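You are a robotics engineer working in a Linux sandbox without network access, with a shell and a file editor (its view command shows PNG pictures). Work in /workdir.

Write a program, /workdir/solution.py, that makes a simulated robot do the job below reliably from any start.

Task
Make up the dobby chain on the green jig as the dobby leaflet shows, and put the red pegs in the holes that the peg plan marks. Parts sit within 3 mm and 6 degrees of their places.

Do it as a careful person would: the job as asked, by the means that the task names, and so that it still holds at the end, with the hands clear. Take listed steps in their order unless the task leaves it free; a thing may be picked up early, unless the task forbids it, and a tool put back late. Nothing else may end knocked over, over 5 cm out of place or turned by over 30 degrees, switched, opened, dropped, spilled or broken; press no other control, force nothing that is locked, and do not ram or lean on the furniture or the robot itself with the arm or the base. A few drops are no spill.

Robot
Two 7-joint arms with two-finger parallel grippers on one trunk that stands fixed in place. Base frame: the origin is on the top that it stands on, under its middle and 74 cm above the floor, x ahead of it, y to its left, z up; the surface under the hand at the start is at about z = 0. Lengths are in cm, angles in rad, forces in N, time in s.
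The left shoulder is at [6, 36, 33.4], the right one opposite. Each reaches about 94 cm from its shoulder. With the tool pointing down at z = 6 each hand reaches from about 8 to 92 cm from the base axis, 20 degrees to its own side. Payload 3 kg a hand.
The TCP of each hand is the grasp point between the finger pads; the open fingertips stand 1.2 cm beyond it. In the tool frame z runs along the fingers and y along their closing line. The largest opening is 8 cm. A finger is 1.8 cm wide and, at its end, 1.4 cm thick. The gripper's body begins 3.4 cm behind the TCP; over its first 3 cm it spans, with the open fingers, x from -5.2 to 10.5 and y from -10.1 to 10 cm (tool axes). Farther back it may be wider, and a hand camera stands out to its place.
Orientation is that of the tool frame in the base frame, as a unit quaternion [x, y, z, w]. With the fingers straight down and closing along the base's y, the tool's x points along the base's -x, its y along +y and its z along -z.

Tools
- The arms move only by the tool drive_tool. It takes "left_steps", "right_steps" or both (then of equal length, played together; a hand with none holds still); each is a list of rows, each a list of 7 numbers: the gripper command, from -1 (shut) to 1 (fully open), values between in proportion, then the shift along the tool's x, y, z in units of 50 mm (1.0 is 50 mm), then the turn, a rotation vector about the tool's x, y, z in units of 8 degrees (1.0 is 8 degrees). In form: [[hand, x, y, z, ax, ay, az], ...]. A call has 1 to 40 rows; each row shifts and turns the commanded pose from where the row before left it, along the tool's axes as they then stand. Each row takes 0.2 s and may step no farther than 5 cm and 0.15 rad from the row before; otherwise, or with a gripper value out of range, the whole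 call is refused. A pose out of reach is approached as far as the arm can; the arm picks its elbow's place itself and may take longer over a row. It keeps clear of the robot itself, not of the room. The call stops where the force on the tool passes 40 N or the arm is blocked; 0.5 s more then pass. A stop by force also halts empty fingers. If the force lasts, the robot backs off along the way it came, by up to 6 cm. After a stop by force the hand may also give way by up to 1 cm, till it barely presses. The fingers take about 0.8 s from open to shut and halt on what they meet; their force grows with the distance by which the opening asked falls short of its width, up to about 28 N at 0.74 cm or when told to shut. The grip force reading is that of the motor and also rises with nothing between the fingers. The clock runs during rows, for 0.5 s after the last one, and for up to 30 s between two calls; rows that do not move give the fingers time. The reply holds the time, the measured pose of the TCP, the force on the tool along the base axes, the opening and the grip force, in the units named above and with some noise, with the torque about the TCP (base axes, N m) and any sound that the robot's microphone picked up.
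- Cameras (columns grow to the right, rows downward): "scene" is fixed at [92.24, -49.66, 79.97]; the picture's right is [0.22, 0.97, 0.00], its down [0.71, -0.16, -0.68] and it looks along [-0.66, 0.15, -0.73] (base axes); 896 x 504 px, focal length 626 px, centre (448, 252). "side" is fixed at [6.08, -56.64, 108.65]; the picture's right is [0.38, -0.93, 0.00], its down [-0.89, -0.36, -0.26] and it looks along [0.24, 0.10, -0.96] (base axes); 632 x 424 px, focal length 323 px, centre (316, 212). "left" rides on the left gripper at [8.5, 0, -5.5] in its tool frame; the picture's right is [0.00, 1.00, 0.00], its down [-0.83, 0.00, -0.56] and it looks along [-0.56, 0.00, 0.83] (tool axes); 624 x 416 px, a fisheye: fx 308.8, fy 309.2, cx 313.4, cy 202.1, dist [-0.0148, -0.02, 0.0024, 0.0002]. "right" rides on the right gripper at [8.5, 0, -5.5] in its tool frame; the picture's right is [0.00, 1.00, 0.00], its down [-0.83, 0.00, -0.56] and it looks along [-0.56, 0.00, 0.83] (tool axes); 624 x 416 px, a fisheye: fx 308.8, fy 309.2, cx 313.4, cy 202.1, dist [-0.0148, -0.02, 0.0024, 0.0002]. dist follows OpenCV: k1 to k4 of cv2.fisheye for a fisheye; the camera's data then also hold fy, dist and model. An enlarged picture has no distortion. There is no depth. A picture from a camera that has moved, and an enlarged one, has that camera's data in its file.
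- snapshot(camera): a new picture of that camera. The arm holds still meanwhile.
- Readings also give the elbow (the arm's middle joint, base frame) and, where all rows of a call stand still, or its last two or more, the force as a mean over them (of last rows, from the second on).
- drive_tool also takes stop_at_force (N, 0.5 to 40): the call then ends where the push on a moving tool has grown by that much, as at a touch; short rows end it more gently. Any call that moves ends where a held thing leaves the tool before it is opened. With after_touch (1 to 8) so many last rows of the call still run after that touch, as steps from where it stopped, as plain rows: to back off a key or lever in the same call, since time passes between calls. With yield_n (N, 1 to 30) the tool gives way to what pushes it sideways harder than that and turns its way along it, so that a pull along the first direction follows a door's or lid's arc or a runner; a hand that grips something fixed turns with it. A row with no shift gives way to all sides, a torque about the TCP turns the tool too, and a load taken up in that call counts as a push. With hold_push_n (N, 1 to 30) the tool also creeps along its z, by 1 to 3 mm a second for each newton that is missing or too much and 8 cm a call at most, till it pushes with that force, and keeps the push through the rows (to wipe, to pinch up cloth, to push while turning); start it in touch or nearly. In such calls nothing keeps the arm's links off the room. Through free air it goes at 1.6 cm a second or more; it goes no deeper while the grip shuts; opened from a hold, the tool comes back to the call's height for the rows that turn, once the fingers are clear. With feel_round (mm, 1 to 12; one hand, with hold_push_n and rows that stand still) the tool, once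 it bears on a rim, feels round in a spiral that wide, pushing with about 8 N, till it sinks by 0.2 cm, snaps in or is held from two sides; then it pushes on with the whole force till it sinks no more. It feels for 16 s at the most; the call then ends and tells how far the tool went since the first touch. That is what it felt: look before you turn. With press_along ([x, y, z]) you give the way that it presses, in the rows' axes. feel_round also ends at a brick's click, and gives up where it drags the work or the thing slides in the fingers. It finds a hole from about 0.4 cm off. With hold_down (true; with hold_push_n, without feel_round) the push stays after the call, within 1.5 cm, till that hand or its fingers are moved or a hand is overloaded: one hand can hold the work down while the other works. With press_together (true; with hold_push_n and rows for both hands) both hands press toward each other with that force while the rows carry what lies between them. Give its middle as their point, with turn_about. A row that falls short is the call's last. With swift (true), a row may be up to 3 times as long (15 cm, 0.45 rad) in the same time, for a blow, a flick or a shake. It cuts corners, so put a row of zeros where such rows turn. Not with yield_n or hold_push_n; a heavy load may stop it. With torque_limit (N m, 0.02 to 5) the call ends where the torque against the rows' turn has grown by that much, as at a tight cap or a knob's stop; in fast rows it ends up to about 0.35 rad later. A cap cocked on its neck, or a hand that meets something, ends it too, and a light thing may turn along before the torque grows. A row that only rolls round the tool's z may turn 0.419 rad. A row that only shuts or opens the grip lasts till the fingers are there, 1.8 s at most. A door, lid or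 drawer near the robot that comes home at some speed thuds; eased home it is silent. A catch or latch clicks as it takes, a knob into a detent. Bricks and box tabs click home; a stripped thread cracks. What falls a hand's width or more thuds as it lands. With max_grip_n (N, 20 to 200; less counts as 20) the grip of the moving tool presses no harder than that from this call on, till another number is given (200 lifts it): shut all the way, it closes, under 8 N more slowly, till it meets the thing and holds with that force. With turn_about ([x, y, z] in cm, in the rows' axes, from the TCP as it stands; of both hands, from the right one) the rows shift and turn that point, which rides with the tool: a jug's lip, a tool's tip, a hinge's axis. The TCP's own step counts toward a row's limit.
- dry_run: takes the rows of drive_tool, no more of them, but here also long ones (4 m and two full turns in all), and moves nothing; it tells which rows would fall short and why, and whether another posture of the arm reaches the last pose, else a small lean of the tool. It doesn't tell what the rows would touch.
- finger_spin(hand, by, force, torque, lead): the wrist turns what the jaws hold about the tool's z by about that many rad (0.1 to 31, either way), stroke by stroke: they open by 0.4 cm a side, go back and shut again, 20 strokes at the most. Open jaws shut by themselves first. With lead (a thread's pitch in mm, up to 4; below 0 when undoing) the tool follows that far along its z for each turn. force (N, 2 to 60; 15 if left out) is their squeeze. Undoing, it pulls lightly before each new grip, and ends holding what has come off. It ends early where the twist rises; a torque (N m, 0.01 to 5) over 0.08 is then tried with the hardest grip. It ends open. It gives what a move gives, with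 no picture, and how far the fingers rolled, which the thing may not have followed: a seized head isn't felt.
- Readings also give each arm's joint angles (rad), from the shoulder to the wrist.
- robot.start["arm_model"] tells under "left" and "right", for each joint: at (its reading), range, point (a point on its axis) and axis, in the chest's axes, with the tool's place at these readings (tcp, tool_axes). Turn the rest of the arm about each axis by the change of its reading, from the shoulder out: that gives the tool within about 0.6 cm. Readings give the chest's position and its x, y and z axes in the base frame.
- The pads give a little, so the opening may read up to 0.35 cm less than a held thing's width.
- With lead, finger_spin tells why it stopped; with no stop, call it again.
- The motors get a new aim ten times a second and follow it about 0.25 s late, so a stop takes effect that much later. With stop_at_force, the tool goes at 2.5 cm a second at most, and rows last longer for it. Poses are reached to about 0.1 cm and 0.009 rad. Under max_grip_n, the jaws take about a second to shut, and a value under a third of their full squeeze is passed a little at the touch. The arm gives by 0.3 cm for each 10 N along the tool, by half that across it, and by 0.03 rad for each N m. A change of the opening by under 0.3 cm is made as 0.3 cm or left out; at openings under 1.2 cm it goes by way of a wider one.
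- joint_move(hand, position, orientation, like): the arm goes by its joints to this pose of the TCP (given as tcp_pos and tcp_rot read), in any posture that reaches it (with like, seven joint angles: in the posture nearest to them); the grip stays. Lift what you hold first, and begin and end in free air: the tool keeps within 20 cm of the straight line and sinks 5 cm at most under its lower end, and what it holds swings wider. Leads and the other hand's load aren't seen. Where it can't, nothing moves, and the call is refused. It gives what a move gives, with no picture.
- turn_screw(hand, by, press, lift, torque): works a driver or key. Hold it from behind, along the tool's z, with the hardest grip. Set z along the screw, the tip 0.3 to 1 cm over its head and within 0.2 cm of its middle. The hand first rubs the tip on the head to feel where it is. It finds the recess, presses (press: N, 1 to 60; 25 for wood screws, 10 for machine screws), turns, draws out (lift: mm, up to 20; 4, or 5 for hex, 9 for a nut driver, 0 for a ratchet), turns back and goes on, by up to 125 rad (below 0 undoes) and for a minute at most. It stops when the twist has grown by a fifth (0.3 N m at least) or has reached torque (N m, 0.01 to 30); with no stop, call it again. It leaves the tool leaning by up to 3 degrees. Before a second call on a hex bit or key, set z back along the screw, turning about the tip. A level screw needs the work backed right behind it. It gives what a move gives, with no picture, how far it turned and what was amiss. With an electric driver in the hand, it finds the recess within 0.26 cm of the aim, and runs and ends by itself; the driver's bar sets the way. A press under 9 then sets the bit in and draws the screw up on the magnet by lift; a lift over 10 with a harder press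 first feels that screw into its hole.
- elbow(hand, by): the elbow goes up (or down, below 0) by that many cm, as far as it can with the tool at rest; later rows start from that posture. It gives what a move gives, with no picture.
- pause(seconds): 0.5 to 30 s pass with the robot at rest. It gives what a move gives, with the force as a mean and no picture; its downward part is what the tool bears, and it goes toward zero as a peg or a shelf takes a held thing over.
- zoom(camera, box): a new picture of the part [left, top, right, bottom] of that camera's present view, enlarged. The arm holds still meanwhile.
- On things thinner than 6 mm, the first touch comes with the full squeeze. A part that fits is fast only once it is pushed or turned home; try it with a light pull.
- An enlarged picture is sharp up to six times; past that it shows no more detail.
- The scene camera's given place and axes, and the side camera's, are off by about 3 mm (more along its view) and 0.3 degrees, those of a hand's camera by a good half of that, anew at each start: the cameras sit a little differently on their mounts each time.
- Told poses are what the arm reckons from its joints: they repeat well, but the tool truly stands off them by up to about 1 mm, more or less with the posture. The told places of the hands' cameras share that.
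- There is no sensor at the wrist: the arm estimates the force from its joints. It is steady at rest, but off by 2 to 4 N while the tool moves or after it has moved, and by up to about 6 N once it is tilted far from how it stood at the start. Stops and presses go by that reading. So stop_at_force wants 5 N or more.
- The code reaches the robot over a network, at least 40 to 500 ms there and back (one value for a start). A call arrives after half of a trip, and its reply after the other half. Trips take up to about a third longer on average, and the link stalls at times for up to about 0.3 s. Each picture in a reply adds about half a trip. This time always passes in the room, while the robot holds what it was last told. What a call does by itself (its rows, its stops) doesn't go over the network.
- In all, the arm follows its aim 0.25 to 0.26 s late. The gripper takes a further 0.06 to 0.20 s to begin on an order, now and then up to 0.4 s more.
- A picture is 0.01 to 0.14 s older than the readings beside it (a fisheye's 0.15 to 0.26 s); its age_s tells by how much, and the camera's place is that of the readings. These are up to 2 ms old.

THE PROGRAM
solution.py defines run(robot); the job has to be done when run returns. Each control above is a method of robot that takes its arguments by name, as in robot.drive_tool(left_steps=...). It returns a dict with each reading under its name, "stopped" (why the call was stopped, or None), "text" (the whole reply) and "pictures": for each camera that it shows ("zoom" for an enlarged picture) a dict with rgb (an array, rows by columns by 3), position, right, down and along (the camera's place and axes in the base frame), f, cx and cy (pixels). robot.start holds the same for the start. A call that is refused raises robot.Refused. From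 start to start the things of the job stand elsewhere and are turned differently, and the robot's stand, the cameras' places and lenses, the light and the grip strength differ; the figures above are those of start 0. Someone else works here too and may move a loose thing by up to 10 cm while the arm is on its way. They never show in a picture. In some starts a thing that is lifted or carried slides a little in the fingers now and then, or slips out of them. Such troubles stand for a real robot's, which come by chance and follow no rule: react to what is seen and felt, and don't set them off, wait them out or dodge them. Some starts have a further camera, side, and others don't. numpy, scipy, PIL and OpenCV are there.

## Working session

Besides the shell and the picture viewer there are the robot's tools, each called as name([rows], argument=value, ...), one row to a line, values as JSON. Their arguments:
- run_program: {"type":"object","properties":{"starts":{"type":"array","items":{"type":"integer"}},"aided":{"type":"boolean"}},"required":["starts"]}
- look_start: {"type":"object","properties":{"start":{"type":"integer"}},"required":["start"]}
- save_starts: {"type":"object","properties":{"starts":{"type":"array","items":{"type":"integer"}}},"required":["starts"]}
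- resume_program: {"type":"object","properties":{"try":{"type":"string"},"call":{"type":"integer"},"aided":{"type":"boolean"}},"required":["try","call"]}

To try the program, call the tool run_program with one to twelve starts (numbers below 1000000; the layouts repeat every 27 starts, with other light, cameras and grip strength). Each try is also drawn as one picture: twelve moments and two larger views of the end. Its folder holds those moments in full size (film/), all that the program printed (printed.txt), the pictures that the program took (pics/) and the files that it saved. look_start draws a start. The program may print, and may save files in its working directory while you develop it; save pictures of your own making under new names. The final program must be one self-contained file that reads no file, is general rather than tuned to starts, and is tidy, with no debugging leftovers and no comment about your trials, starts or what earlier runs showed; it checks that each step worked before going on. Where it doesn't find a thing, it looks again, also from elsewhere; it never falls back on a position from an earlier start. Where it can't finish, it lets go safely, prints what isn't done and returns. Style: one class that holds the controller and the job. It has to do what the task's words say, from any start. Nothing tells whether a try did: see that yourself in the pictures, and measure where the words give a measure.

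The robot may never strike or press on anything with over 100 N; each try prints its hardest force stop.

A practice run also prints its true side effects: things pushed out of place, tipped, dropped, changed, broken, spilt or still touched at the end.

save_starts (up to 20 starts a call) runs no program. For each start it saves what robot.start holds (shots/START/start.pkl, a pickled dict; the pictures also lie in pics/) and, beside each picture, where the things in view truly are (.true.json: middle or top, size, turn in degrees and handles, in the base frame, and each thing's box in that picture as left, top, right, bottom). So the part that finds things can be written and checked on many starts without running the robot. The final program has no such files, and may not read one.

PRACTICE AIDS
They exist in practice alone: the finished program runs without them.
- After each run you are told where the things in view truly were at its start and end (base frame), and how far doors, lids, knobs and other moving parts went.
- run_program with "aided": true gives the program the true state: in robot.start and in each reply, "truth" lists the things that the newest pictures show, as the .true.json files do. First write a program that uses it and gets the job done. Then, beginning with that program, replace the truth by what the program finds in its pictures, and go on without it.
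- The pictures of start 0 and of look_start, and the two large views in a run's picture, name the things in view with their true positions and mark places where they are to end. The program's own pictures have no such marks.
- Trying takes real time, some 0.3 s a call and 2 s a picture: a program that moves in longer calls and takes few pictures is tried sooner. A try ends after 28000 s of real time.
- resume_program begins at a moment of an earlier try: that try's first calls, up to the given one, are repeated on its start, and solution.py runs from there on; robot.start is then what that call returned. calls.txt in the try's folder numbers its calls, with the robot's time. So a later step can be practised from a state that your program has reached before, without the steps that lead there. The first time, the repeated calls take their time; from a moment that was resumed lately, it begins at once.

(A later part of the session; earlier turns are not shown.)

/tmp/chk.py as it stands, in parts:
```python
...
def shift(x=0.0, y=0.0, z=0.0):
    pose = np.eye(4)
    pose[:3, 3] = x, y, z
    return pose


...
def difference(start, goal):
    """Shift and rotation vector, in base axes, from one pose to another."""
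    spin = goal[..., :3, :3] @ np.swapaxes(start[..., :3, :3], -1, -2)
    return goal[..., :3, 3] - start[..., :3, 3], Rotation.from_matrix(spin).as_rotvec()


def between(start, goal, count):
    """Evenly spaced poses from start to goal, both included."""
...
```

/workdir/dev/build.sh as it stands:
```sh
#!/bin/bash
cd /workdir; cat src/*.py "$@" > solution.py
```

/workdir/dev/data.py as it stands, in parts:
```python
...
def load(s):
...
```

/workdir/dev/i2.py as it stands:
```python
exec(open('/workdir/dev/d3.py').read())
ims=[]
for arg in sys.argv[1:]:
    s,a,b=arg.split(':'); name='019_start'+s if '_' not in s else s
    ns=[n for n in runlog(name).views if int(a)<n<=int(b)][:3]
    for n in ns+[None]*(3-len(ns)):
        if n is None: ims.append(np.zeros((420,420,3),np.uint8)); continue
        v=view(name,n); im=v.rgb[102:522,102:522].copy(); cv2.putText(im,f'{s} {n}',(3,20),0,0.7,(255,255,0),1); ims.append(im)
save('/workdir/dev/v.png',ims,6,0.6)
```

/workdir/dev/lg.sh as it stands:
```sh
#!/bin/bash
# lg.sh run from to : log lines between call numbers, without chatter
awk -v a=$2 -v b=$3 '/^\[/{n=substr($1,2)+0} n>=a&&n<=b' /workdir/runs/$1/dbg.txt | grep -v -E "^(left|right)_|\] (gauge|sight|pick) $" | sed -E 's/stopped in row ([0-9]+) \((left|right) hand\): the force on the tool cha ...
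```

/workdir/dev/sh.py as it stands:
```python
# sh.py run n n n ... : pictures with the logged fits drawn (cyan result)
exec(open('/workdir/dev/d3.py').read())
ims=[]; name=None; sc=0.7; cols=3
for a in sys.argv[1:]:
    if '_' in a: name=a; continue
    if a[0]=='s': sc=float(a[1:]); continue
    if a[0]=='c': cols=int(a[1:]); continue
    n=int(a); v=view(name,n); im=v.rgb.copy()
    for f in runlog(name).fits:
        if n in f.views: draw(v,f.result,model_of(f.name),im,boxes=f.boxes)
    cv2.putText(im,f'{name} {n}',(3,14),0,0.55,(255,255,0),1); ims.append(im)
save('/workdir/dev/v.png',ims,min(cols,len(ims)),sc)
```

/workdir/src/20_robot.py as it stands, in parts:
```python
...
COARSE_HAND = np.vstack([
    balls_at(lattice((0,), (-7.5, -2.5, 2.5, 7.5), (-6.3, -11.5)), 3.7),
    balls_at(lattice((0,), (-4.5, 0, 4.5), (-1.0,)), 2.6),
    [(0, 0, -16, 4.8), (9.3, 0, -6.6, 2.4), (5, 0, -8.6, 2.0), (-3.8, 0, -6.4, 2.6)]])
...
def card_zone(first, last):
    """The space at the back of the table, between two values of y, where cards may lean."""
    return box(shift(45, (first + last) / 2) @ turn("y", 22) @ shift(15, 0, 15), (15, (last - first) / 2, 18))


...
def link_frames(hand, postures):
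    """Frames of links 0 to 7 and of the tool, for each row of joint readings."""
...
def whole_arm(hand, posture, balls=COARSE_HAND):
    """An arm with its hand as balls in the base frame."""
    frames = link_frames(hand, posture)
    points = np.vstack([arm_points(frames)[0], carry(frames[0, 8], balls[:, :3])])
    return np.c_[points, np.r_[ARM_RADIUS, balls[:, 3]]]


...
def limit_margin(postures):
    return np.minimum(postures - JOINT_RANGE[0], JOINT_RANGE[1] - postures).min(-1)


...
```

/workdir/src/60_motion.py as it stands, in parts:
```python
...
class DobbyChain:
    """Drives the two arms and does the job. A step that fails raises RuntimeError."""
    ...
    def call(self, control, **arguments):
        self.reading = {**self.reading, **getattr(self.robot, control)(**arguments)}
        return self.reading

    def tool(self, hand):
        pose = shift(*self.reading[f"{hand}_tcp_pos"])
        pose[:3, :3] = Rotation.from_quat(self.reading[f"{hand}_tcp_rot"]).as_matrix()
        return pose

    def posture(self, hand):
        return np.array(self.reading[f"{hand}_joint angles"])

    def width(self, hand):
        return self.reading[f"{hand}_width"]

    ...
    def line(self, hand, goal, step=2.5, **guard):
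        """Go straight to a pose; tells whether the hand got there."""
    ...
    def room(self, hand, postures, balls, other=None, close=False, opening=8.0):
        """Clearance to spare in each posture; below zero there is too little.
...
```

```bash
cd /workdir; dev/lg.sh 019_start5 168 178 170; echo;  dev/lg.sh 019_start12 122 132 170; echo; dev/lg.sh 019_start8 800 811 170 | grep -v "fit peg"; echo; dev/lg.sh 019_start8 832 839 200
```

```text
[168] drive left 1 [26.73 9.01 11.8 ] w 8.0 F [ 0.1 0.3 -0.6] t 267.3 
[170] fit lag q0.70 n151 moved [0.25 0.16 0.11] [ 0. 0. -0.27] | err [0.1 0.12 0.11] tyaw -90.0 ttilt 0
[170] insert done 0.3s True
[170] next_pick lag
[170] next_pick done 0.7s [32.99 42.55 1.03] z[0. 0. 1.] yaw0.5 left w2.6 pitch15 gap0.55 tool [36.07 42.58 2.52] z[-0.26 -0. -0.97] yaw-179.5
[171] joint left 0 [36.06 42.6 11.7 ] w 8.0 F [ 0.5 -0.4 -0.3] t 272.3 
[173] fit lag q0.69 n167 moved [-0.01 0.01 0. ] [ 0. 0. -0.17] | err [-0.02 0.06 0.13] tyaw 1.0 ttilt 0
[174] drive left 1 [36.08 42.56 11.7 ] w 3.46 F [ 0.4 -0.2 -0.4] t 275.4 
[175] drive left 3 [36.13 42.57 6.28] w 3.46 F [0.3 1.1 0.9] t 276.8 
[176] drive left 10 {'stop_at_force': 8} [35.97 42.54 2.98] w 3.46 F [-0.9 0.2 1.2] t 279.6 TOUCH r10
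[176] !! pick the left hand was stopped on its way
[177] drive left 3 [36.05 42.63 6.31] w 3.46 F [ 0.6 0.4 -0.8] t 281.0 
[178] drive left 4 [36.09 42.56 11.73] w 3.46 F [ 0.9 0.8 -1.1] t 282.7 
[178] survey 

[123] joint right 0 [19.29 4.12 13.55] w 8.0 F [-0.6 1.4 0.7] t 183.8 
[125] inspect done 0.7s [18.65 7.44 0.6 ] z[-1. -0.04 0. ] yaw-177.6 
[125] survey done 38.0s 
 lag [32.16 20.82 0.93] z[0. 0. 1.] yaw177.0 
 lag [35.1 39.42 0.91] z[0. 0. 1.] yaw177.0 
 lag [33.88 32.12 0.95] z[0. 0. 1.] yaw4.7 
 lag [33.35 26.51 0.93] z[0. 0. 1.] yaw2.0 
 link [ 8.17 -11.25 1.14] z[0. 0. 1.] yaw72.8 
 link [ 4.94 -23.15 1.12] z[0. 0. 1.] yaw17.4 
 link [ 10.49 -23.99 1.22] z[0. 0. 1.] yaw131.9 
 link [ 32.54 -42.08 1.12] z[0. 0. 1.] yaw73.4 
 link [ 16.82 -29.29 1.21] z[0. 0. 1.] yaw1.1 
 link [ 50.06 -33.76 1.2 ] z[-0.2 -0.03 0.98] yaw97.7 
 peg [ 26.81 -12.54 0.6 ] z[-0.04 -1. 0. ] yaw-92.1 
 peg [32.98 16.13 2.08] z[0. 0. 1.] yaw0.0 
 peg [ 36.86 -10.88 0.6 ] z[ 1. -0.02 0. ] yaw-0.9 
 peg [ 26.66 -45.68 1.88] z[0. 0. 1.] yaw0.0 
 peg [ 44.88 -13.56 1.81] z[0. 0. 1.] yaw0.0 
 peg [ 18.14 -12.93 1.84] z[0. 0. 1.] yaw0.0 
 peg [ 48.48 -23.63 1.84] z[0. 0. 1.] yaw0.0 
 peg [44.19 -5.05 1.82] z[0. 0. 1.] yaw0.0 
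 peg [44.86 -1.46 1.79] z[0. 0. 1.] yaw0.0 
 peg [18.65 7.44 0.6 ] z[-1. -0.04 0. ] yaw-177.6 
[125] stranded 
[125] stranded done 4.8s None
[125] next_pick lag
[125] next_pick done 0.5s [33.88 32.12 0.95] z[0. 0. 1.] yaw4.7 right w2.6 pitch0 gap1.00 tool [33.88 32.12 2.25] z[ 0. 0. -1.] yaw-175.3
[126] joint right 0 [33.83 32.08 11.49] w 8.0 F [-0.9 0.4 1.9] t 193.6 
[128] fit lag q0.76 n174 moved [0.07 0.01 0. ] [0. 0. 0.06] | err [-0.04 -0.07 0.05] tyaw 5.0 ttilt 0
[129] drive right 1 [33.86 32.06 11.5 ] w 3.94 F [-0.6 0.6 1.8] t 195.9 
[130] drive right 3 [33.93 32.16 6.1 ] w 3.94 F [ 0.1 -0.9 1.6] t 197.1 
[131] drive right 10 {'stop_at_force': 8} [33.94 32.18 2.99] w 3.94 F [ 0.3 -0.8 2.3] t 199.7 TOUCH r10
[131] !! pick the right hand was stopped on its way
[132] drive right 3 [33.91 32.11 6.03] w 3.94 F [ 1.8 -0.5 0.7] t 200.9 

[800] gauge done 0.2s tool in part [-0.93 -0.06 1.4 ] z[ 0.69 -0. -0.73] yaw-180.0
[800] insert [40.12 13.86 4. ] left w1.2 pitch43 gap0.71 tool [40.31 14.77 5.4 ] z[-0.18 -0.66 -0.73] yaw74.9
[801] joint left 0 [23.51 8.23 15.89] w 1.12 F [-0.4 -3.9 -0.5] t 1306.9 
[802] joint left 0 [ 32.24 -13.18 21.88] w 1.12 F [-2.6 1.6 0. ] t 1308.5 
[803] joint left 0 [38.2 10.8 13.99] w 1.12 F [ 0.6 -0.6 0.6] t 1311.2 
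[804] joint left 0 [40.29 14.79 12.62] w 1.12 F [ 0.4 -0.9 2. ] t 1312.2 
[806] gauge done 0.0s tool in part [-1.05 -0.05 1.28] z[ 0.72 -0. -0.7 ] yaw-180.0
[806] fit top q0.54 n124 moved [0.08 0.29 0.04] [ 0. 0. -0.06] 
[806] sight done 0.1s target-place [0.08 0.29 0.04] held-target [-0.11 -0.36 7.24]
[807] drive left 2 [40.46 15.13 9.11] w 1.12 F [1.3 2.3 1.5] t 1314.7 
[808] drive left 4 {'stop_at_force': 10} [40.43 15.2 7.34] w 1.12 F [0. 2. 2.2] t 1316.2 
[810] gauge done 0.0s tool in part [-1.1 -0.06 1.27] z[ 0.7 -0. -0.72] yaw-180.0
[810] fit top q0.00 n0 moved [0. 0. 0.] [0. 0. 0.] 
[810] !! sight a lag is not to be seen in its slot
[810] !! insert a lag is not to be seen in its slot
[811] drive left 2 [40.39 15.18 9.06] w 1.12 F [1. 2.8 0.5] t 1318.7 

[833] joint left 0 [ 25.93 -30.4 23.15] w 7.96 F [0.8 0.3 0.9] t 1356.7 
[836] joint left 0 [19.55 -9.79 24.68] w 7.96 F [ 1.9 -0.3 -0.1] t 1360.3 
[838] !! survey no clear way for the left arm
[838] survey 
[839] joint left 0 [39.32 7.13 24.68] w 7.96 F [2. 0.2 0.7] t 1367.5 
```

```bash
cd /workdir; grep -E '!!' runs/019_start3/dbg.txt | grep -v refused | cut -c1-120 | head -12; grep -A22 "survey done" runs/019_start10/dbg.txt | grep -E "survey|link" | cut -c1-100 | head -24; grep "brass link" runs/019_start10/*.txt | head
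```

```text
[156] !! insert a lag does not sit in its place
[200] !! blind_spot_views no clear way for the left arm
[200] !! survey no clear way for the left arm
[481] !! insert the right arm did not get where it was sent
[485] !! rest the right arm did not get where it was sent
[490] !! rest the right arm did not get where it was sent
[495] !! rest the right arm did not get where it was sent
[500] !! rest the right arm did not get where it was sent
[505] !! rest the right arm did not get where it was sent
[510] !! rest the right arm did not get where it was sent
[515] !! rest the right arm did not get where it was sent
[105] survey done 31.5s 
      link [ 31.12 -33.95   1.21] z[0. 0. 1.] yaw9.1 
      link [46.46 -3.75  0.99] z[0. 0. 1.] yaw19.9 
      link [ 52.83 -36.84   1.08] z[0. 0. 1.] yaw111.9 
      link [  4.65 -19.41   1.18] z[0. 0. 1.] yaw66.1 
      link [20.58 -0.02  1.1 ] z[0. 0. 1.] yaw45.7 
[433] survey done 45.9s 
      link [ 51.24 -22.8    1.23] z[0. 0. 1.] yaw115.3 
      link [29.05 -2.76  3.4 ] z[0. 0. 1.] yaw-0.0 SEATED
      link [33.46 16.44  3.4 ] z[0. 0. 1.] yaw-0.0 SEATED
      link [37.86 16.44  3.4 ] z[0. 0. 1.] yaw-0.0 SEATED
      link [37.85 -2.76  3.4 ] z[0. 0. 1.] yaw-0.0 SEATED
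      link [33.45 -2.76  3.4 ] z[0. 0. 1.] yaw-0.0 SEATED
[810] survey done 33.3s 
      link [37.86 16.44  3.4 ] z[0. 0. 1.] yaw-0.0 SEATED
      link [33.46 16.44  3.4 ] z[0. 0. 1.] yaw-0.0 SEATED
      link [29.06 16.44  3.4 ] z[0. 0. 1.] yaw-0.0 SEATED
      link [29.05 -2.76  3.4 ] z[0. 0. 1.] yaw-0.0 SEATED
      link [37.85 -2.76  3.4 ] z[0. 0. 1.] yaw-0.0 SEATED
      link [33.45 -2.76  3.4 ] z[0. 0. 1.] yaw-0.0 SEATED
```

```bash
cd /workdir; dev/lg.sh 019_start3 140 157 170; python3 dev/i2.py 10:78:87 12:84:98 2:141:155 8:308:322
```

```text
[140] fit lag q0.14 n108 moved [-0.06 0.02 0.05] [ 0.06 -5.18 -0.02] 
[140] fit lag q0.53 n102 moved [ 0.27 0.03 -0.19] [ 0.24 -21.03 -0.07] 
[140] fit lag q0.53 n103 moved [-0.37 0.03 -0.6 ] [-0.28 23.72 0.07] 
[140] fit lag q0.53 n103 moved [-0.06 0.03 -0.31] [ 0.01 -1.14 -0. ] 
[140] fit lag q0.53 n103 moved [ 0.63 0.04 -0.2 ] [ 0.47 -40.68 -0.13] 
[140] fit lag q0.09 n143 moved [-0.25 0.05 -0.11] [ 0.15 -13.18 -0.04] 
[140] gauge done 0.3s tool in part [ 0.53 -0.01 1.69] z[-0.78 -0. -0.63] yaw-179.9
[140] insert [30.66 12.04 2.7 ] left w2.6 pitch51 gap1.00 tool [30.65 11.51 4.39] z[-0. 0.78 -0.63] yaw90.1
[141] joint left 0 [30.66 11.51 11.84] w 2.55 F [2.4 0.7 0.5] t 224.8 
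[143] fit lag q0.54 n103 moved [ 0.03 -0.06 0.03] [-0.32 -0. -0. ] 
[143] fit lag q0.54 n103 moved [ 0.03 -0.07 0.04] [-0.37 -0. -0. ] 
[143] gauge done 0.1s tool in part [ 0.47 -0.04 1.66] z[-0.78 -0. -0.62] yaw-179.9
[143] sight done 0.1s target-place [0. 0. 0.] held-target [ 0.03 -0.07 7.48]
[144] drive left 2 [30.65 11.55 8.25] w 2.55 F [2. 0.9 2.9] t 227.4 
[145] drive left 6 {'stop_at_force': 10} [30.62 11.6 5.67] w 2.55 F [3.1 2.3 3.6] t 229.3 
[147] fit lag q0.62 n101 moved [0.01 0.01 0.04] [-0.14 0. 0. ] 
[147] fit lag q0.62 n101 moved [0.01 0.01 0.04] [-0.22 0. 0. ] 
[147] gauge done 0.1s tool in part [ 0.48 -0.05 1.63] z[-0.78 -0. -0.62] yaw-179.9
[147] sight done 0.1s target-place [0. 0. 0.] held-target [0.01 0.04 1.36]
[148] drive left 3 {'stop_at_force': 8} [30.61 11.5 5.33] w 2.55 F [4.1 1.8 3.4] t 232.1 
[149] drive left 7 {'stop_at_force': 8} [30.67 11.52 4.65] w 2.55 F [ 3.1 -0.1 5.3] t 234.1 TOUCH r6
[150] drive left 4 {'feel_round': 4} [30.79 11.56 4.52] w 2.58 F [ 2. -0.1 4. ] t 251.4 
[151] drive left 1 [30.79 11.56 4.52] w 2.96 F [ 2.4 0.1 -0.1] t 253.2 
[152] drive left 3 [30.76 11.6 8.17] w 2.96 F [ 3. 0.2 -1.1] t 254.4 
[153] drive left 3 [30.64 11.51 11.89] w 2.96 F [ 3. -0.4 1.4] t 255.7 
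[154] drive left 1 [30.64 11.49 11.9 ] w 8.0 F [2.1 0.2 1.5] t 257.2 
[156] fit lag q0.55 n141 moved [0.12 0.03 0.43] [0. 0. 0.99] 
[156] !! insert a lag does not sit in its place
[156] survey 
[157] joint left 0 [33.59 14.73 24.68] w 8.0 F [ 1.6 -0.8 1.1] t 260.6 
```

View /workdir/dev/v.png

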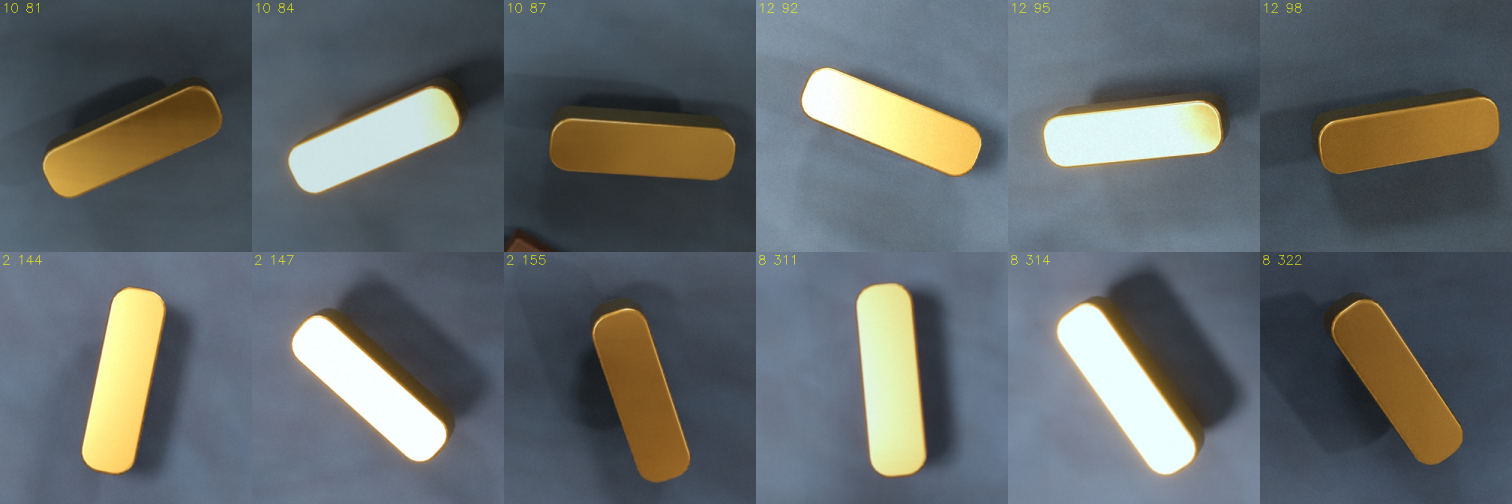

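```bash
cd /workdir; dev/lg.sh 019_start3 126 139 170 | tail -14; python3 dev/sh.py 019_start3 143 147 156 s0.8 c3
```

```text
[126] drive left 3 [21.92 11.85 11.68] w 2.96 F [ 1. 0.9 -0.9] t 204.8 
[127] drive left 1 [21.92 11.86 11.68] w 8.0 F [ 1. 1. -0.9] t 206.2 
[129] fit lag q0.78 n182 moved [ 0.14 -0.23 0.07] [ 0. 0. -0.2] | err [ 0.1 -0.19 0.07] tyaw -90.0 ttilt 0
[129] insert done 0.3s True
[129] next_pick lag
[129] next_pick done 0.5s [31.25 36.4 0.96] z[0. 0. 1.] yaw0.7 left w2.6 pitch30 gap0.85 tool [31.4 36.4 2.55] z[-0.5 -0.01 -0.87] yaw-179.3
[130] joint left 0 [31.4 36.43 11.8 ] w 8.0 F [ 1.9 -1. 1.7] t 210.1 
[132] fit lag q0.77 n193 moved [0.08 0.01 0. ] [ 0. 0. -0.14] | err [0.13 0.02 0.06] tyaw 1.0 ttilt 0
[133] drive left 1 [31.41 36.4 11.79] w 3.71 F [ 1.9 -0.8 1.6] t 212.9 
[134] drive left 3 [31.48 36.42 6.33] w 3.71 F [1.2 0.9 0.8] t 214.2 
[135] drive left 10 {'stop_at_force': 8} [31.45 36.39 2.52] w 3.71 F [0. 0.3 0.5] t 216.8 
[136] drive left 1 [31.47 36.43 2.55] w 2.55 F [-0.2 0.3 0.8] t 217.9 
[137] drive left 3 [31.45 36.43 6.37] w 2.55 F [ 0.9 -1. -1.6] t 219.2 
[138] drive left 4 [31.4 36.36 11.8 ] w 2.55 F [0.3 0.4 0. ] t 220.6 
```

View /workdir/dev/v.png

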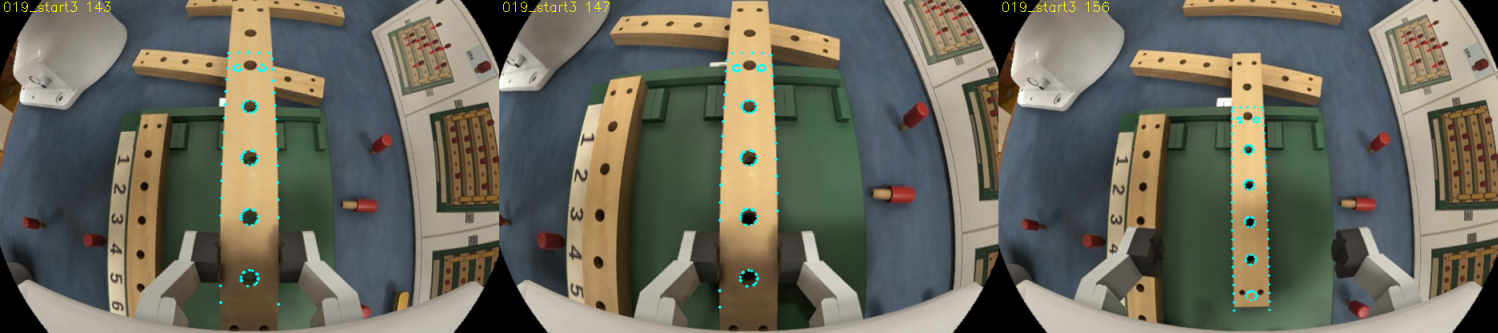

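```bash
cd /workdir; cat dev/j2.py | head -40; python3 dev/j2.py 2>&1 | cut -c1-200 | awk 'NR%3==1' | head -30
```

```text
exec(open('/workdir/dev/d3.py').read())
import re
for r in sorted(glob.glob('runs/019_start*')):
    seen=set(); L=open(r+'/dbg.txt').read().split('\n'); name=r.split('/')[1]
    for i,l in enumerate(L):
        if '!! refused' not in l: continue
        n=int(l[1:l.index(']')]); b,a=[np.array(x.split(),float) for x in re.findall(r'\[([^\]]*)\]',l)[1:]]
        if tuple(a.round(1)) in seen: continue
        seen.add(tuple(a.round(1)))
        m=[x for x in L[:i] if re.search(r'(drive|joint) (left|right)',x)]
        best=None
        for x in m[-12:]:
            h=re.search(r'(drive|joint) (left|right)',x).group(2); p=np.array(re.search(r' \[([^\]]*)\] w',x).group(1).split(),float); w=float(re.search(r'\] w ([-\d.]+)',x).group(1))
            if np.linalg.norm(link_frames(h,a)[0,8,:3,3]-p)<1.5: best=h,w
        if not best: continue
        h,w=best; P=np.linspace(a,b,21); F=link_frames(h,P); T=F[:,8]; pts=T[:,:3,3]
        S=between(T[0],T[-1],21); dev=np.degrees(np.linalg.norm(difference(S,T)[1],axis=1)).max()
        c=restore(name,n) if any(s['n']<=n for s in runlog(name).states) else DobbyChain(Record(start={}))
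        arm=arm_points(F)
        print(name[9:],n,h[0],f"w{w:.1f}",pts[0].round(0),pts[-1].round(0),f"swing{np.linalg.norm(pts-S[:,:3,3],axis=1).max():.0f} dip{pts[[0,-1],2].min()-pts[:,2].min():.1f} dev{dev:.0f} room{c.room(h,P,COARSE_HAND).min():.1f} self{self_clearance(F,arm,carry(T,COARSE_HAND[:,:3])).min():.1f} q6 {a[5]:.2f} {b[5]:.2f} q4 {a[3]:.2f} {b[3]:.2f} q5 {a[4]:.1f} {b[4]:.1f}")
0 685 r w1.1 [ 36. -10.  25.] [ 39. -25.  13.] swing8 dip0.0 dev17 room3.4 self5.9 q6 1.03 -0.24 q4 2.82 2.61 q5 1.5 2.5
0 1031 r w1.2 [ 50. -33.  15.] [ 38. -19.  14.] swing4 dip0.7 dev5 room3.6 self5.9 q6 0.10 -0.24 q4 2.73 2.58 q5 0.8 2.5
0 1174 r w1.1 [ 48. -76.  12.] [ 38. -62.  21.] swing10 dip0.0 dev23 room2.9 self5.9 q6 0.63 -0.14 q4 2.10 2.54 q5 0.1 2.7
0 1243 r w1.2 [ 52. -15.  20.] [ 43. -35.  19.] swing5 dip0.0 dev6 room5.9 self5.9 q6 0.02 -0.41 q4 2.53 2.49 q5 1.3 2.6
1 904 l w1.1 [36. 21. 25.] [34. 16. 12.] swing6 dip0.0 dev23 room2.4 self5.9 q6 1.33 0.29 q4 2.87 2.94 q5 1.2 -0.1
12 766 r w1.1 [ 59. -20.  39.] [59.  8. 33.] swing4 dip0.0 dev6 room4.7 self5.9 q6 -0.43 0.11 q4 2.11 2.03 q5 -2.1 -1.1
12 783 r w1.1 [ 41. -49.  16.] [62.  2. 36.] swing11 dip0.0 dev23 room3.3 self5.9 q6 -0.36 0.11 q4 2.54 2.07 q5 -2.4 -1.1
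2 414 l w1.1 [  7. -13.  11.] [40.  1. 57.] swing14 dip0.0 dev15 room1.0 self6.4 q6 0.76 -0.12 q4 2.35 2.62 q5 -1.0 -0.4
3 487 r w1.1 [ 32. -10.  15.] [29. 23. 29.] swing5 dip0.0 dev7 room4.3 self6.2 q6 -0.26 0.28 q4 2.77 2.21 q5 1.8 0.8
4 824 r w1.1 [ 54. -56.  44.] [ 36. -40.  12.] swing11 dip0.0 dev18 room3.1 self5.9 q6 1.76 0.69 q4 1.71 2.87 q5 0.6 0.1
4 1148 r w1.1 [33. -1. 12.] [ 41. -34.  14.] swing13 dip0.0 dev20 room2.8 self5.9 q6 0.45 -0.36 q4 2.58 2.57 q5 -0.1 2.4
4 1283 r w1.1 [39. -1. 17.] [ 31. -15.  14.] swing4 dip0.3 dev5 room3.6 self5.9 q6 -0.02 -0.43 q4 2.59 2.56 q5 1.4 2.5
8 814 l w1.1 [52. 24. 17.] [52. 21. 25.] swing3 dip0.1 dev5 room2.1 self6.2 q6 0.12 0.01 q4 2.67 2.76 q5 -0.2 0.3
9 898 r w1.1 [ 49. -40.  19.] [ 34. -60.  17.] swing4 dip0.5 dev7 room6.4 self7.7 q6 0.33 -0.36 q4 2.70 2.56 q5 2.0 2.5
9 1076 r w1.1 [ 46. -39.  16.] [ 30. -50.  13.] swing4 dip0.6 dev9 room3.1 self5.3 q6 0.30 -0.42 q4 2.75 2.65 q5 2.1 2.7
9 1301 r w1.1 [ 33. -16.  37.] [ 29. -43.  12.] swing6 dip0.0 dev4 room0.7 self3.0 q6 2.58 1.59 q4 2.57 2.95 q5 1.4 1.4
9 1553 r w1.1 [ 26. -76.  12.] [ 42. -40.  14.] swing13 dip0.0 dev17 room3.2 self5.9 q6 0.45 -0.31 q4 2.57 2.57 q5 0.1 2.3
9 1611 r w1.1 [ 51. -15.  20.] [ 38. -30.  14.] swing3 dip0.0 dev4 room4.2 self5.9 q6 -0.03 -0.44 q4 2.48 2.53 q5 1.7 2.6
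9 1723 r w1.1 [29.  3. 12.] [ 37. -31.  13.] swing13 dip0.0 dev21 room2.7 self5.9 q6 0.46 -0.34 q4 2.55 2.63 q5 -0.0 2.5
9 1831 r w1.1 [38. -5. 12.] [ 35. -29.  14.] swing12 dip0.0 dev22 room2.7 self5.6 q6 0.45 -0.44 q4 2.58 2.66 q5 -0.0 2.5
9 1916 r w1.1 [43. -4. 15.] [ 32. -23.  14.] swing4 dip0.0 dev9 room4.2 self4.4 q6 0.05 -0.42 q4 2.55 2.71 q5 1.2 2.4
```

```bash
cd /workdir; dev/lg.sh 019_start3 474 487 200 | tail -12; sed -n 476,482p runs/019_start3/calls.txt | cut -c1-150
cat > dev/exp_jm2.py <<'E'


def run(robot):
    import pickle
    me = DobbyChain(robot); rng = np.random.default_rng(1); out = []
    me.tall = [card_zone(-200, 200)]
    hand = "right"; me.opening[hand] = 0.0
    other = whole_arm("left", me.posture("left"))
    t = me.tool(hand); me.line(hand, shift(z=10) @ t)
    for n in range(260):
        a = me.posture(hand)
        for _ in range(3000):
            b = a + rng.normal(0, 1, 7) * np.array([.25, .2, .25, .25, .6, .4, .5]) * rng.choice([0.3, 1, 1.6])
            if limit_margin(b) < 0.08 or b[5] > 1.2: continue
            P = np.linspace(a, b, 9); T = link_frames(hand, P)[:, 8]; pts = T[:, :3, 3]
            if T[-1, 2, 2] > -0.5 or pts[:, 2].min() < 19 or pts[:, 2].max() > 45 or pts[-1, 0] < 22: continue
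            if np.linalg.norm(pts - np.linspace(pts[0], pts[-1], 9), axis=1).max() > 10 or pts[[0, -1], 2].min() - pts[:, 2].min() > 2: continue
            if me.room(hand, P, COARSE_HAND, other)[1:].min() > 1.5: break
        else:
            break
        try:
            r = me.call("joint_move", hand=hand, position=pts[-1].tolist(), like=b.tolist(), orientation=Rotation.from_matrix(T[-1, :3, :3]).as_quat().tolist())
            out.append((a, b, me.posture(hand), me.width(hand), r["stopped"]))
        except robot.Refused as e:
            out.append((a, b, None, me.width(hand), str(e)))
    pickle.dump(out, open("jm.pkl", "wb"))
    print(len(out), sum(o[2] is None for o in out), me.width(hand))
E
dev/build.sh dev/exp_jm2.py
```

```text
[480] !! refused joint_move it found no way there; nothing moved [ 1.04 0.12 -0. 2.6 -0.07 0.4 1.11] [-0.56 -0.12 1.78 2.78 1.8 -0.24 1.24]
[481] !! refused joint_move it found no way there; nothing moved [ 0.99 0.02 -0.07 2.53 0.03 0.29 1.11] [-0.56 -0.12 1.78 2.78 1.8 -0.24 1.24]
[481] !! insert the right arm did not get where it was sent
[481] rest right
[482] !! refused joint_move it found no way there; nothing moved [-0.05 0.24 1.21 2.24 0.89 0.25 0.78] [-0.56 -0.12 1.78 2.78 1.8 -0.24 1.24]
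[483] !! refused joint_move it found no way there; nothing moved [0.02 0.36 1.2 2.17 0.67 0.3 0.66] [-0.56 -0.12 1.78 2.78 1.8 -0.24 1.24]
[484] !! refused joint_move it found no way there; nothing moved [0.06 0.32 1.17 2.18 0.75 0.29 0.66] [-0.56 -0.12 1.78 2.78 1.8 -0.24 1.24]
[485] !! refused joint_move it found no way there; nothing moved [0.02 0.32 1.21 2.21 0.81 0.23 0.65] [-0.56 -0.12 1.78 2.78 1.8 -0.24 1.24]
[485] !! rest the right arm did not get where it was sent
[486] drive right 1 [ 31.71 -10.6 14.94] w 1.1 F [-1.4 -1.5 0.1] t 803.1 
[486] rest right
[487] !! refused joint_move it found no way there; nothing moved [-0. 0.36 1.23 2.21 0.77 0.28 0.66] [-0.61 -0.09 1.82 2.77 1.8 -0.26 1.22]
476 798.6 s joint_move
477 800.7 s joint_move
478 803.1 s drive_tool
479 805.0 s drive_tool
480 807.1 s drive_tool
481 809.1 s drive_tool
482 810.9 s drive_tool
```

resume_program(try="019_start3", call=478, aided=true)

```text
start 3: the program ran to its end; ended at 1169 s after 261 calls; force stops 0; side effects: none; picture: runs/022_start3/film.png
truly, at the start (base frame, cm): dobby lag middle [27.5, 29.4, 0.9], turned 167.0 degrees; dobby lag middle [31.2, 36.4, 0.9], turned 1.0 degrees; dobby lag middle [32.5, 41.4, 0.9], turned -3.0 degrees; dobby lag middle [26.3, 48.4, 0.9], turned 0.0 degrees; brass link middle [24.0, -34.8, 1.1], turned -106.0 degrees; brass link middle [13.0, -13.3, 1.1], turned 16.0 degrees; brass link middle [30.7, -31.8, 1.1], turned -173.0 degrees; brass link middle [40.1, 0.5, 1.1], turned -83.0 degrees; brass link middle [42.6, -31.3, 1.1], turned 48.0 degrees; brass link middle [45.1, 4.3, 1.1], turned 176.0 degrees; dobby peg middle [34.2, -15.6, 0.6], turned -78.0 degrees; dobby peg middle [43.2, 20.7, 1.8], turned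 -147.0 degrees; dobby peg middle [32.6, -3.9, 1.8], turned 19.0 degrees; dobby peg middle [10.3, -20.4, 1.8], turned -2.0 degrees; dobby peg middle [40.9, 15.1, 0.6], turned 85.0 degrees; dobby peg middle [16.3, 11.1, 1.8], turned -14.0 degrees
truly, at the end (base frame, cm): dobby lag middle [26.3, 12.0, 2.7], turned 90.0 degrees; dobby lag middle [30.7, 12.0, 2.7], turned -90.0 degrees; dobby lag middle [35.1, 12.0, 2.7], turned -90.0 degrees; dobby lag middle [21.9, 12.0, 2.7], turned -90.0 degrees; brass link middle [37.6, -49.1, 0.6], turned 71.0 degrees; brass link middle [13.0, -13.3, 1.1], turned 16.0 degrees; brass link middle [30.7, -31.8, 1.1], turned -173.0 degrees; brass link middle [33.0, 2.4, 3.4], turned -90.0 degrees; brass link middle [24.1, 21.7, 3.4], turned 89.0 degrees; brass link middle [32.9, 21.6, 3.4], turned -92.0 degrees; dobby peg middle [34.2, -15.6, 0.6], turned -78.0 degrees; dobby peg middle [43.2, 20.7, 1.8], turned -147.0 degrees; dobby peg middle [32.6, -3.9, 1.8], turned 19.0 degrees; dobby peg middle [10.3, -20.4, 1.8], turned -2.0 degrees; dobby peg middle [40.9, 15.1, 0.6], turned 85.0 degrees; dobby peg middle [16.3, 11.1, 1.8], turned -14.0 degrees
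260 6 0.0
```

```bash
cd /workdir; cat > dev/j3.py <<'E'
exec(open('/workdir/dev/data.py').read())
np.set_printoptions(precision=2,suppress=True,linewidth=200)
out=pickle.load(open(sys.argv[1],'rb'))
for i,(a,b,c,w,s) in enumerate(out):
    if w>0.5 or c is None or s or (i and out[i-1][3]>0.5):
        T=link_frames('right',[a,b])[:,8]
        print(i,'REF' if c is None else 'ok ',w,a,b,T[1,:3,3].round(0),np.degrees(np.arccos(-T[:,2,2])).round(0),(s or '')[:30])
E
python3 dev/j3.py runs/022_start3/jm.pkl | head -50
```

```text
0 ok  1.1 [-1.72  0.2   2.82  2.55  2.41 -0.57  0.39] [-1.36  0.09  2.23  2.5   1.99 -0.08  0.54] [43. -6. 22.] [26. 38.] 
1 ok  1.1 [-1.38  0.09  2.25  2.51  1.96 -0.07  0.57] [-1.46  0.14  2.3   2.46  1.96 -0.02  0.64] [45. -4. 26.] [38. 44.] 
2 ok  1.1 [-1.37  0.15  2.21  2.45  1.98 -0.04  0.61] [-1.38  0.19  2.18  2.43  2.05 -0.01  0.44] [46. -4. 27.] [44. 47.] 
3 ok  1.1 [-1.37  0.19  2.17  2.43  2.07 -0.01  0.41] [-1.33 -0.15  2.38  2.29  1.37  0.25  1.07] [39. 14. 26.] [47. 40.] 
4 ok  1.1 [-1.23 -0.16  2.28  2.29  1.4   0.27  1.06] [-1.36 -0.1   2.29  2.33  1.2   0.49  1.36] [39. 11. 25.] [40. 38.] 
5 ok  1.1 [-1.25 -0.11  2.19  2.33  1.21  0.5   1.37] [-1.22 -0.14  2.17  2.28  1.19  0.36  1.3 ] [42. 12. 27.] [38. 37.] 
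6 ok  1.1 [-1.16 -0.16  2.1   2.28  1.19  0.37  1.3 ] [-1.18 -0.14  2.08  2.28  1.24  0.28  1.41] [46.  9. 29.] [37. 40.] 
7 ok  1.1 [-1.15 -0.15  2.05  2.27  1.25  0.29  1.4 ] [-1.13 -0.09  2.03  2.38  1.13  0.2   1.35] [45.  6. 26.] [40. 37.] 
8 ok  1.1 [-1.04 -0.11  1.94  2.38  1.17  0.22  1.32] [-0.99 -0.05  1.89  2.37  1.18  0.36  1.43] [43.  7. 26.] [36. 38.] 
9 ok  1.1 [-0.96 -0.06  1.85  2.37  1.18  0.36  1.43] [-0.88 -0.12  1.83  2.36  1.38  0.43  1.32] [39. 10. 26.] [38. 41.] 
10 ok  1.1 [-0.9  -0.11  1.85  2.36  1.38  0.43  1.32] [-0.96 -0.07  1.74  2.32  1.29  0.67  1.08] [42.  8. 28.] [41. 45.] 
11 REF 1.1 [-0.93 -0.09  1.7   2.32  1.31  0.7   1.08] [-0.79  0.1   1.79  2.61  0.7  -0.21  1.46] [41.  4. 25.] [45. 41.] it found no way there; nothing
12 ok  1.1 [-0.93 -0.09  1.7   2.32  1.31  0.7   1.08] [-1.1   0.02  1.71  2.04  0.63  0.48  0.74] [59.  3. 44.] [45. 44.] 
13 ok  1.1 [-1.03  0.05  1.66  2.04  0.58  0.47  0.78] [-1.01  0.05  1.64  2.03  0.6   0.52  0.64] [58.  3. 44.] [43. 43.] 
14 ok  1.1 [-1.02  0.07  1.66  2.03  0.58  0.5   0.67] [-1.4   0.12  1.81  2.07  0.75  0.74  0.33] [61. -8. 41.] [43. 44.] 
15 ok  1.1 [-1.37  0.14  1.78  2.08  0.72  0.72  0.35] [-1.45  0.07  1.87  2.01  0.84  0.79  0.39] [61. -5. 44.] [44. 47.] 
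16 ok  1.1 [-1.33  0.1   1.76  2.01  0.8   0.78  0.41] [-1.33  0.16  1.69  2.07  0.78  0.92  0.48] [59. -9. 40.] [47. 47.] 
17 ok  1.1 [-1.32  0.17  1.69  2.06  0.77  0.91  0.5 ] [-1.23  0.22  1.71  2.06  0.81  0.82  0.63] [58. -3. 42.] [47. 51.] 
18 ok  1.1 [-1.21  0.24  1.7   2.06  0.78  0.81  0.64] [-1.27  0.29  1.84  2.09  0.84  1.03  0.64] [49.  1. 43.] [51. 57.] 
19 ok  1.1 [-1.26  0.29  1.83  2.09  0.83  1.03  0.65] [-1.34  0.36  1.87  2.17  0.77  1.09  0.54] [47. -2. 41.] [57. 58.] 
20 ok  1.1 [-1.37  0.33  1.89  2.17  0.8   1.1   0.52] [-1.13  0.68  1.79  2.43  0.32  0.75  0.21] [40. -0. 32.] [58. 51.] 
21 ok  1.1 [-1.13  0.69  1.79  2.43  0.31  0.74  0.22] [-1.06  0.74  1.88  2.42  0.36  0.68  0.05] [36.  5. 36.] [51. 56.] 
22 ok  1.1 [-1.05  0.76  1.88  2.43  0.35  0.67  0.06] [-1.02  0.77  1.8   2.47  0.04  0.65 -0.04] [36.  3. 31.] [56. 46.] 
23 ok  1.1 [-1.02  0.78  1.79  2.47  0.03  0.65 -0.03] [-1.11  0.81  1.88  2.49 -0.08  0.6   0.  ] [38.  3. 34.] [46. 45.] 
24 ok  1.1 [-1.1   0.81  1.88  2.49 -0.1   0.6   0.02] [-1.24  0.87  1.91  2.5  -0.29  0.67  0.28] [41. -2. 34.] [44. 40.] 
25 ok  1.1 [-1.24  0.87  1.91  2.5  -0.29  0.67  0.28] [-1.5   0.8   1.86  2.74 -0.91  0.43  1.09] [ 42. -11.  26.] [40. 32.] 
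26 ok  1.1 [-1.51  0.8   1.86  2.74 -0.89  0.42  1.08] [-1.61  0.69  2.19  2.83 -0.86  0.52  0.05] [35. -8. 26.] [32. 22.] 
27 ok  1.1 [-1.59  0.71  2.16  2.82 -0.89  0.54  0.07] [-1.68  0.79  2.15  2.88 -0.78  0.7   0.24] [ 34. -13.  23.] [22. 15.] 
28 ok  1.1 [-1.68  0.8   2.14  2.88 -0.79  0.7   0.25] [-1.13  0.38  1.74  2.47 -0.57  0.73  0.44] [45. -8. 22.] [15.  5.] 
29 ok  1.1 [-1.12  0.39  1.73  2.47 -0.57  0.73  0.45] [-0.93  0.11  1.73  2.12  0.14  0.78  0.22] [46.  7. 35.] [ 5. 19.] 
30 ok  1.1 [-0.91  0.14  1.71  2.13  0.1   0.78  0.25] [-0.73 -0.23  1.91  2.12 -0.77  0.81  0.65] [34. 17. 33.] [19. 46.] 
31 REF 1.1 [-0.67 -0.27  1.84  2.12 -0.72  0.78  0.61] [-0.87 -0.05  2.16  2.13  1.07  0.15  1.34] [29. 25. 41.] [45. 52.] it found no way there; nothing
32 ok  1.1 [-0.67 -0.27  1.84  2.12 -0.72  0.78  0.61] [-0.77 -0.21  1.89  2.33 -0.73  1.1  -0.67] [36.  1. 24.] [45. 49.] 
33 ok  1.1 [-0.72 -0.24  1.84  2.33 -0.7   1.08 -0.69] [-0.87 -0.32  1.72  2.33 -0.76  1.12 -0.85] [ 46. -10.  27.] [49. 58.] 
34 REF 1.1 [-0.85 -0.33  1.7   2.34 -0.75  1.1  -0.86] [-0.59 -0.03  1.46  2.02  1.16  0.94 -0.49] [37. 18. 43.] [57. 55.] it found no way there; nothing
35 ok  1.1 [-0.85 -0.33  1.7   2.34 -0.75  1.1  -0.86] [-0.7  -0.27  1.66  2.43 -0.79  1.01 -0.8 ] [41. -6. 23.] [57. 53.] 
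36 ok  1.1 [-0.69 -0.28  1.66  2.44 -0.78  1.   -0.8 ] [-0.7  -0.34  1.7   2.46 -0.7   0.96 -0.77] [39. -6. 21.] [53. 52.] 
37 ok  1.1 [-0.7  -0.35  1.7   2.46 -0.69  0.95 -0.78] [-0.62 -0.37  1.65  2.47 -0.95  0.82 -0.71] [40. -2. 23.] [52. 58.] 
38 ok  1.1 [-0.62 -0.38  1.65  2.47 -0.94  0.81 -0.71] [-0.59 -0.29  1.69  2.43 -1.04  0.86 -0.65] [38.  2. 24.] [58. 58.] 
39 ok  1.1 [-0.57 -0.31  1.68  2.43 -1.01  0.85 -0.66] [-0.39 -0.21  1.59  2.46 -1.25  0.65 -0.55] [32.  9. 24.] [58. 53.] 
40 ok  1.1 [-0.39 -0.22  1.58  2.46 -1.24  0.64 -0.56] [-0.47 -0.12  1.51  2.37 -1.13  0.67 -0.58] [39.  8. 27.] [53. 48.] 
41 ok  1.1 [-0.47 -0.14  1.51  2.37 -1.11  0.66 -0.58] [-0.48 -0.12  1.5   2.36 -1.45  0.49 -0.49] [38. 11. 28.] [48. 54.] 
42 ok  1.1 [-0.47 -0.11  1.49  2.36 -1.46  0.51 -0.49] [-0.43 -0.04  1.47  2.38 -1.09  0.59 -0.21] [37.  9. 26.] [54. 41.] 
43 ok  1.1 [-0.42 -0.03  1.46  2.38 -1.09  0.59 -0.21] [-0.31  0.02  1.45  2.31 -1.29  0.65 -0.14] [34. 14. 29.] [41. 48.] 
44 ok  1.1 [-0.36  0.02  1.51  2.31 -1.28  0.66 -0.15] [-0.37  0.04  1.58  2.28 -1.02  0.42 -0.34] [27. 20. 32.] [48. 40.] 
45 ok  1.1 [-0.36  0.05  1.58  2.27 -1.02  0.43 -0.34] [-0.43 -0.09  1.51  2.37 -0.8   0.44 -0.08] [34. 13. 27.] [39. 35.] 
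46 ok  1.1 [-0.43 -0.09  1.51  2.37 -0.8   0.44 -0.08] [-0.36 -0.18  1.47  2.37 -0.64  0.3   0.17] [31. 16. 29.] [35. 37.] 
47 ok  1.1 [-0.36 -0.18  1.47  2.37 -0.64  0.3   0.17] [-0.4  -0.11  1.48  2.46 -0.22  0.39  0.09] [32. 10. 24.] [37. 21.] 
48 ok  1.1 [-0.4  -0.1   1.48  2.45 -0.25  0.4   0.12] [-0.43 -0.06  1.5   2.39 -0.37  0.48  0.47] [33. 11. 25.] [21. 22.] 
49 ok  1.1 [-0.43 -0.06  1.5   2.39 -0.37  0.49  0.46] [-0.57  0.02  1.49  2.35 -0.42  0.33  0.51] [41. 11. 29.] [21. 29.] Traceback (most recent call last):
  File "/workdir/dev/j3.py", line 7, in <module>
    print(i,'REF' if c is None else 'ok ',w,a,b,T[1,:3,3].round(0),np.degrees(np.arccos(-T[:,2,2])).round(0),(s or '')[:30])
    ~~~~~^^^^^^^^^^^^^^^^^^^^^^^^^^^^^^^^^^^^^^^^^^^^^^^^^^^^^^^^^^^^^^^^^^^^^^^^^^^^^^^^^^^^^^^^^^^^^^^^^^^^^^^^^^^^^^^^^^^
BrokenPipeError: [Errno 32] Broken pipe
```

```bash
cd /workdir; cat > dev/j3.py <<'E'
exec(open('/workdir/dev/data.py').read())
np.set_printoptions(precision=2,suppress=True,linewidth=200)
out=pickle.load(open(sys.argv[1],'rb'))
rows=[]
for i,(a,b,c,w,s) in enumerate(out):
    if w>0.5:
        T=link_frames('right',np.linspace(a,b,21))[:,8]
        u=T[0,2,:3]; tilt=np.degrees(np.arccos(np.clip(T[:,2,:3]@u,-1,1)))
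        tz=np.degrees(np.arccos(-T[:,2,2]))
        S=between(T[0],T[-1],21); dev=np.degrees(np.linalg.norm(difference(S,T)[1],axis=1)).max()
        rows.append((tilt.max()-tilt[-1],i,'REF' if c is None else 'ok ',tilt[-1],tz.max()-max(tz[0],tz[-1]),min(tz[0],tz[-1])-tz.min(),dev,np.abs(b-a).max(),b[5]))
print(len(rows))
for r in sorted(rows,reverse=True)[:14]+[r for r in rows if r[2]=='REF']: print(r[1],r[2],np.array([r[0],*r[3:]]))
E
python3 dev/j3.py runs/022_start3/jm.pkl
```

```text
150
146 ok  [1.02 9.84 0.74 0.   4.41 1.   0.35]
25 ok  [0.01 8.22 0.   0.01 2.72 0.81 0.43]
149 ok  [ 0.   10.03  0.    0.    0.31  0.23  0.14]
148 ok  [0.   7.44 0.   0.   0.12 0.11 0.21]
147 ok  [ 0.   32.47  0.    0.    1.56  0.71  0.13]
145 ok  [0.   4.86 0.   0.   0.08 0.23 0.71]
144 ok  [0.   5.94 0.   0.   0.21 0.24 0.79]
143 ok  [0.   2.38 0.   0.   0.04 0.07 0.76]
142 ok  [ 0.   36.45  0.    1.65  1.62  0.64  0.76]
141 ok  [0.   6.45 0.   0.   0.1  0.13 0.61]
140 ok  [ 0.   16.67  0.    0.    0.32  0.32  0.67]
139 ok  [0.   1.96 0.   0.   0.09 0.19 0.66]
138 ok  [ 0.   18.47  0.    0.    0.36  0.36  0.67]
137 ok  [ 0.   39.74  0.    0.87  5.8   0.62  0.45]
11 REF [ 0.   32.5   0.    7.67  7.25  0.91 -0.21]
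31 REF [ 0.   95.14  0.   19.87 11.45  1.78  0.15]
34 REF [ 0.   88.62  0.   52.37 11.39  1.91  0.94]
106 REF [ 0.   61.58  0.   11.66  5.56  0.83  0.97]
121 REF [ 0.   23.47  0.    0.    1.92  0.56 -0.44]
135 REF [ 0.   47.39  0.    0.    3.59  0.94  0.08]
```

```bash
cd /workdir; cat > dev/pin2.py <<'E'
import pickle,numpy as np
out=pickle.load(open('/workdir/dev/pin.pkl','rb'))
for lo,hi in ((0,.2),(0.05,.35),(0.1,.4),(0.1,.5)):
 print(lo,hi)
 for k in ('insp','free','hand'):
  s=''
  for nm,sel in (('up',lambda z:z>.7),('side',lambda z:abs(z)<.7),('down',lambda z:z<-.7)):
    o=[x for x in out if x[2]==k and sel(x[3])]
    sc=lambda r:(2*np.clip((r-lo)/(hi-lo),0,1)-1).sum()
    d=np.sort([sc(x[4])-sc(x[5]) for x in o])
    s+=f'  {nm} {d[:3].round(1)} {np.median(d):.1f}'
  print('  ',k,s)
E
python3 dev/pin2.py
```

```text
0 0.2
   insp   up [15.1 16.  21.3] 27.2  side [56.8 57.2 58.8] 62.7  down [25.5 25.7 26. ] 31.2
   free   up [2.3 2.6 2.9] 7.8  side [17.1 17.2 17.7] 19.1  down [ 6.   6.3 10. ] 12.0
   hand   up [-5.7 -5.3 -3.5] 7.6  side [-2.7 -1.6 -1.4] 7.8  down [-0.5  3.8  5.7] 11.8
0.05 0.35
   insp   up [19.2 26.6 27.1] 31.5  side [63.5 65.1 66.8] 69.7  down [24.7 24.8 25.7] 28.0
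   free   up [4.9 5.7 5.8] 9.7  side [18.7 19.2 19.5] 20.0  down [5.  6.9 9. ] 11.2
   hand   up [-1.2 -0.4  0.5] 10.4  side [-0.2  1.2  1.9] 8.1  down [-0.2  2.   2.9] 12.0
0.1 0.4
   insp   up [19.8 28.9 29.5] 32.6  side [64.  65.1 65.6] 70.2  down [24.2 24.4 24.5] 28.0
   free   up [5.4 6.  6. ] 10.0  side [17.5 19.1 19.6] 20.0  down [4.  7.5 7.9] 10.3
   hand   up [-0.5  0.1  0.8] 11.0  side [-1.8  0.1  0.3] 8.7  down [-0.5  0.8  0.9] 10.5
0.1 0.5
   insp   up [19.9 29.6 29.9] 33.1  side [61.  61.6 64. ] 67.6  down [20.5 23.6 24.4] 26.5
   free   up [5.5 6.  6. ] 10.0  side [14.8 18.3 18.3] 20.0  down [3.  5.  6.3] 8.6
   hand   up [0.5 0.5 0.7] 10.5  side [-4.3 -2.5  0.1] 8.0  down [-0.9 -0.3 -0.2] 9.5
```

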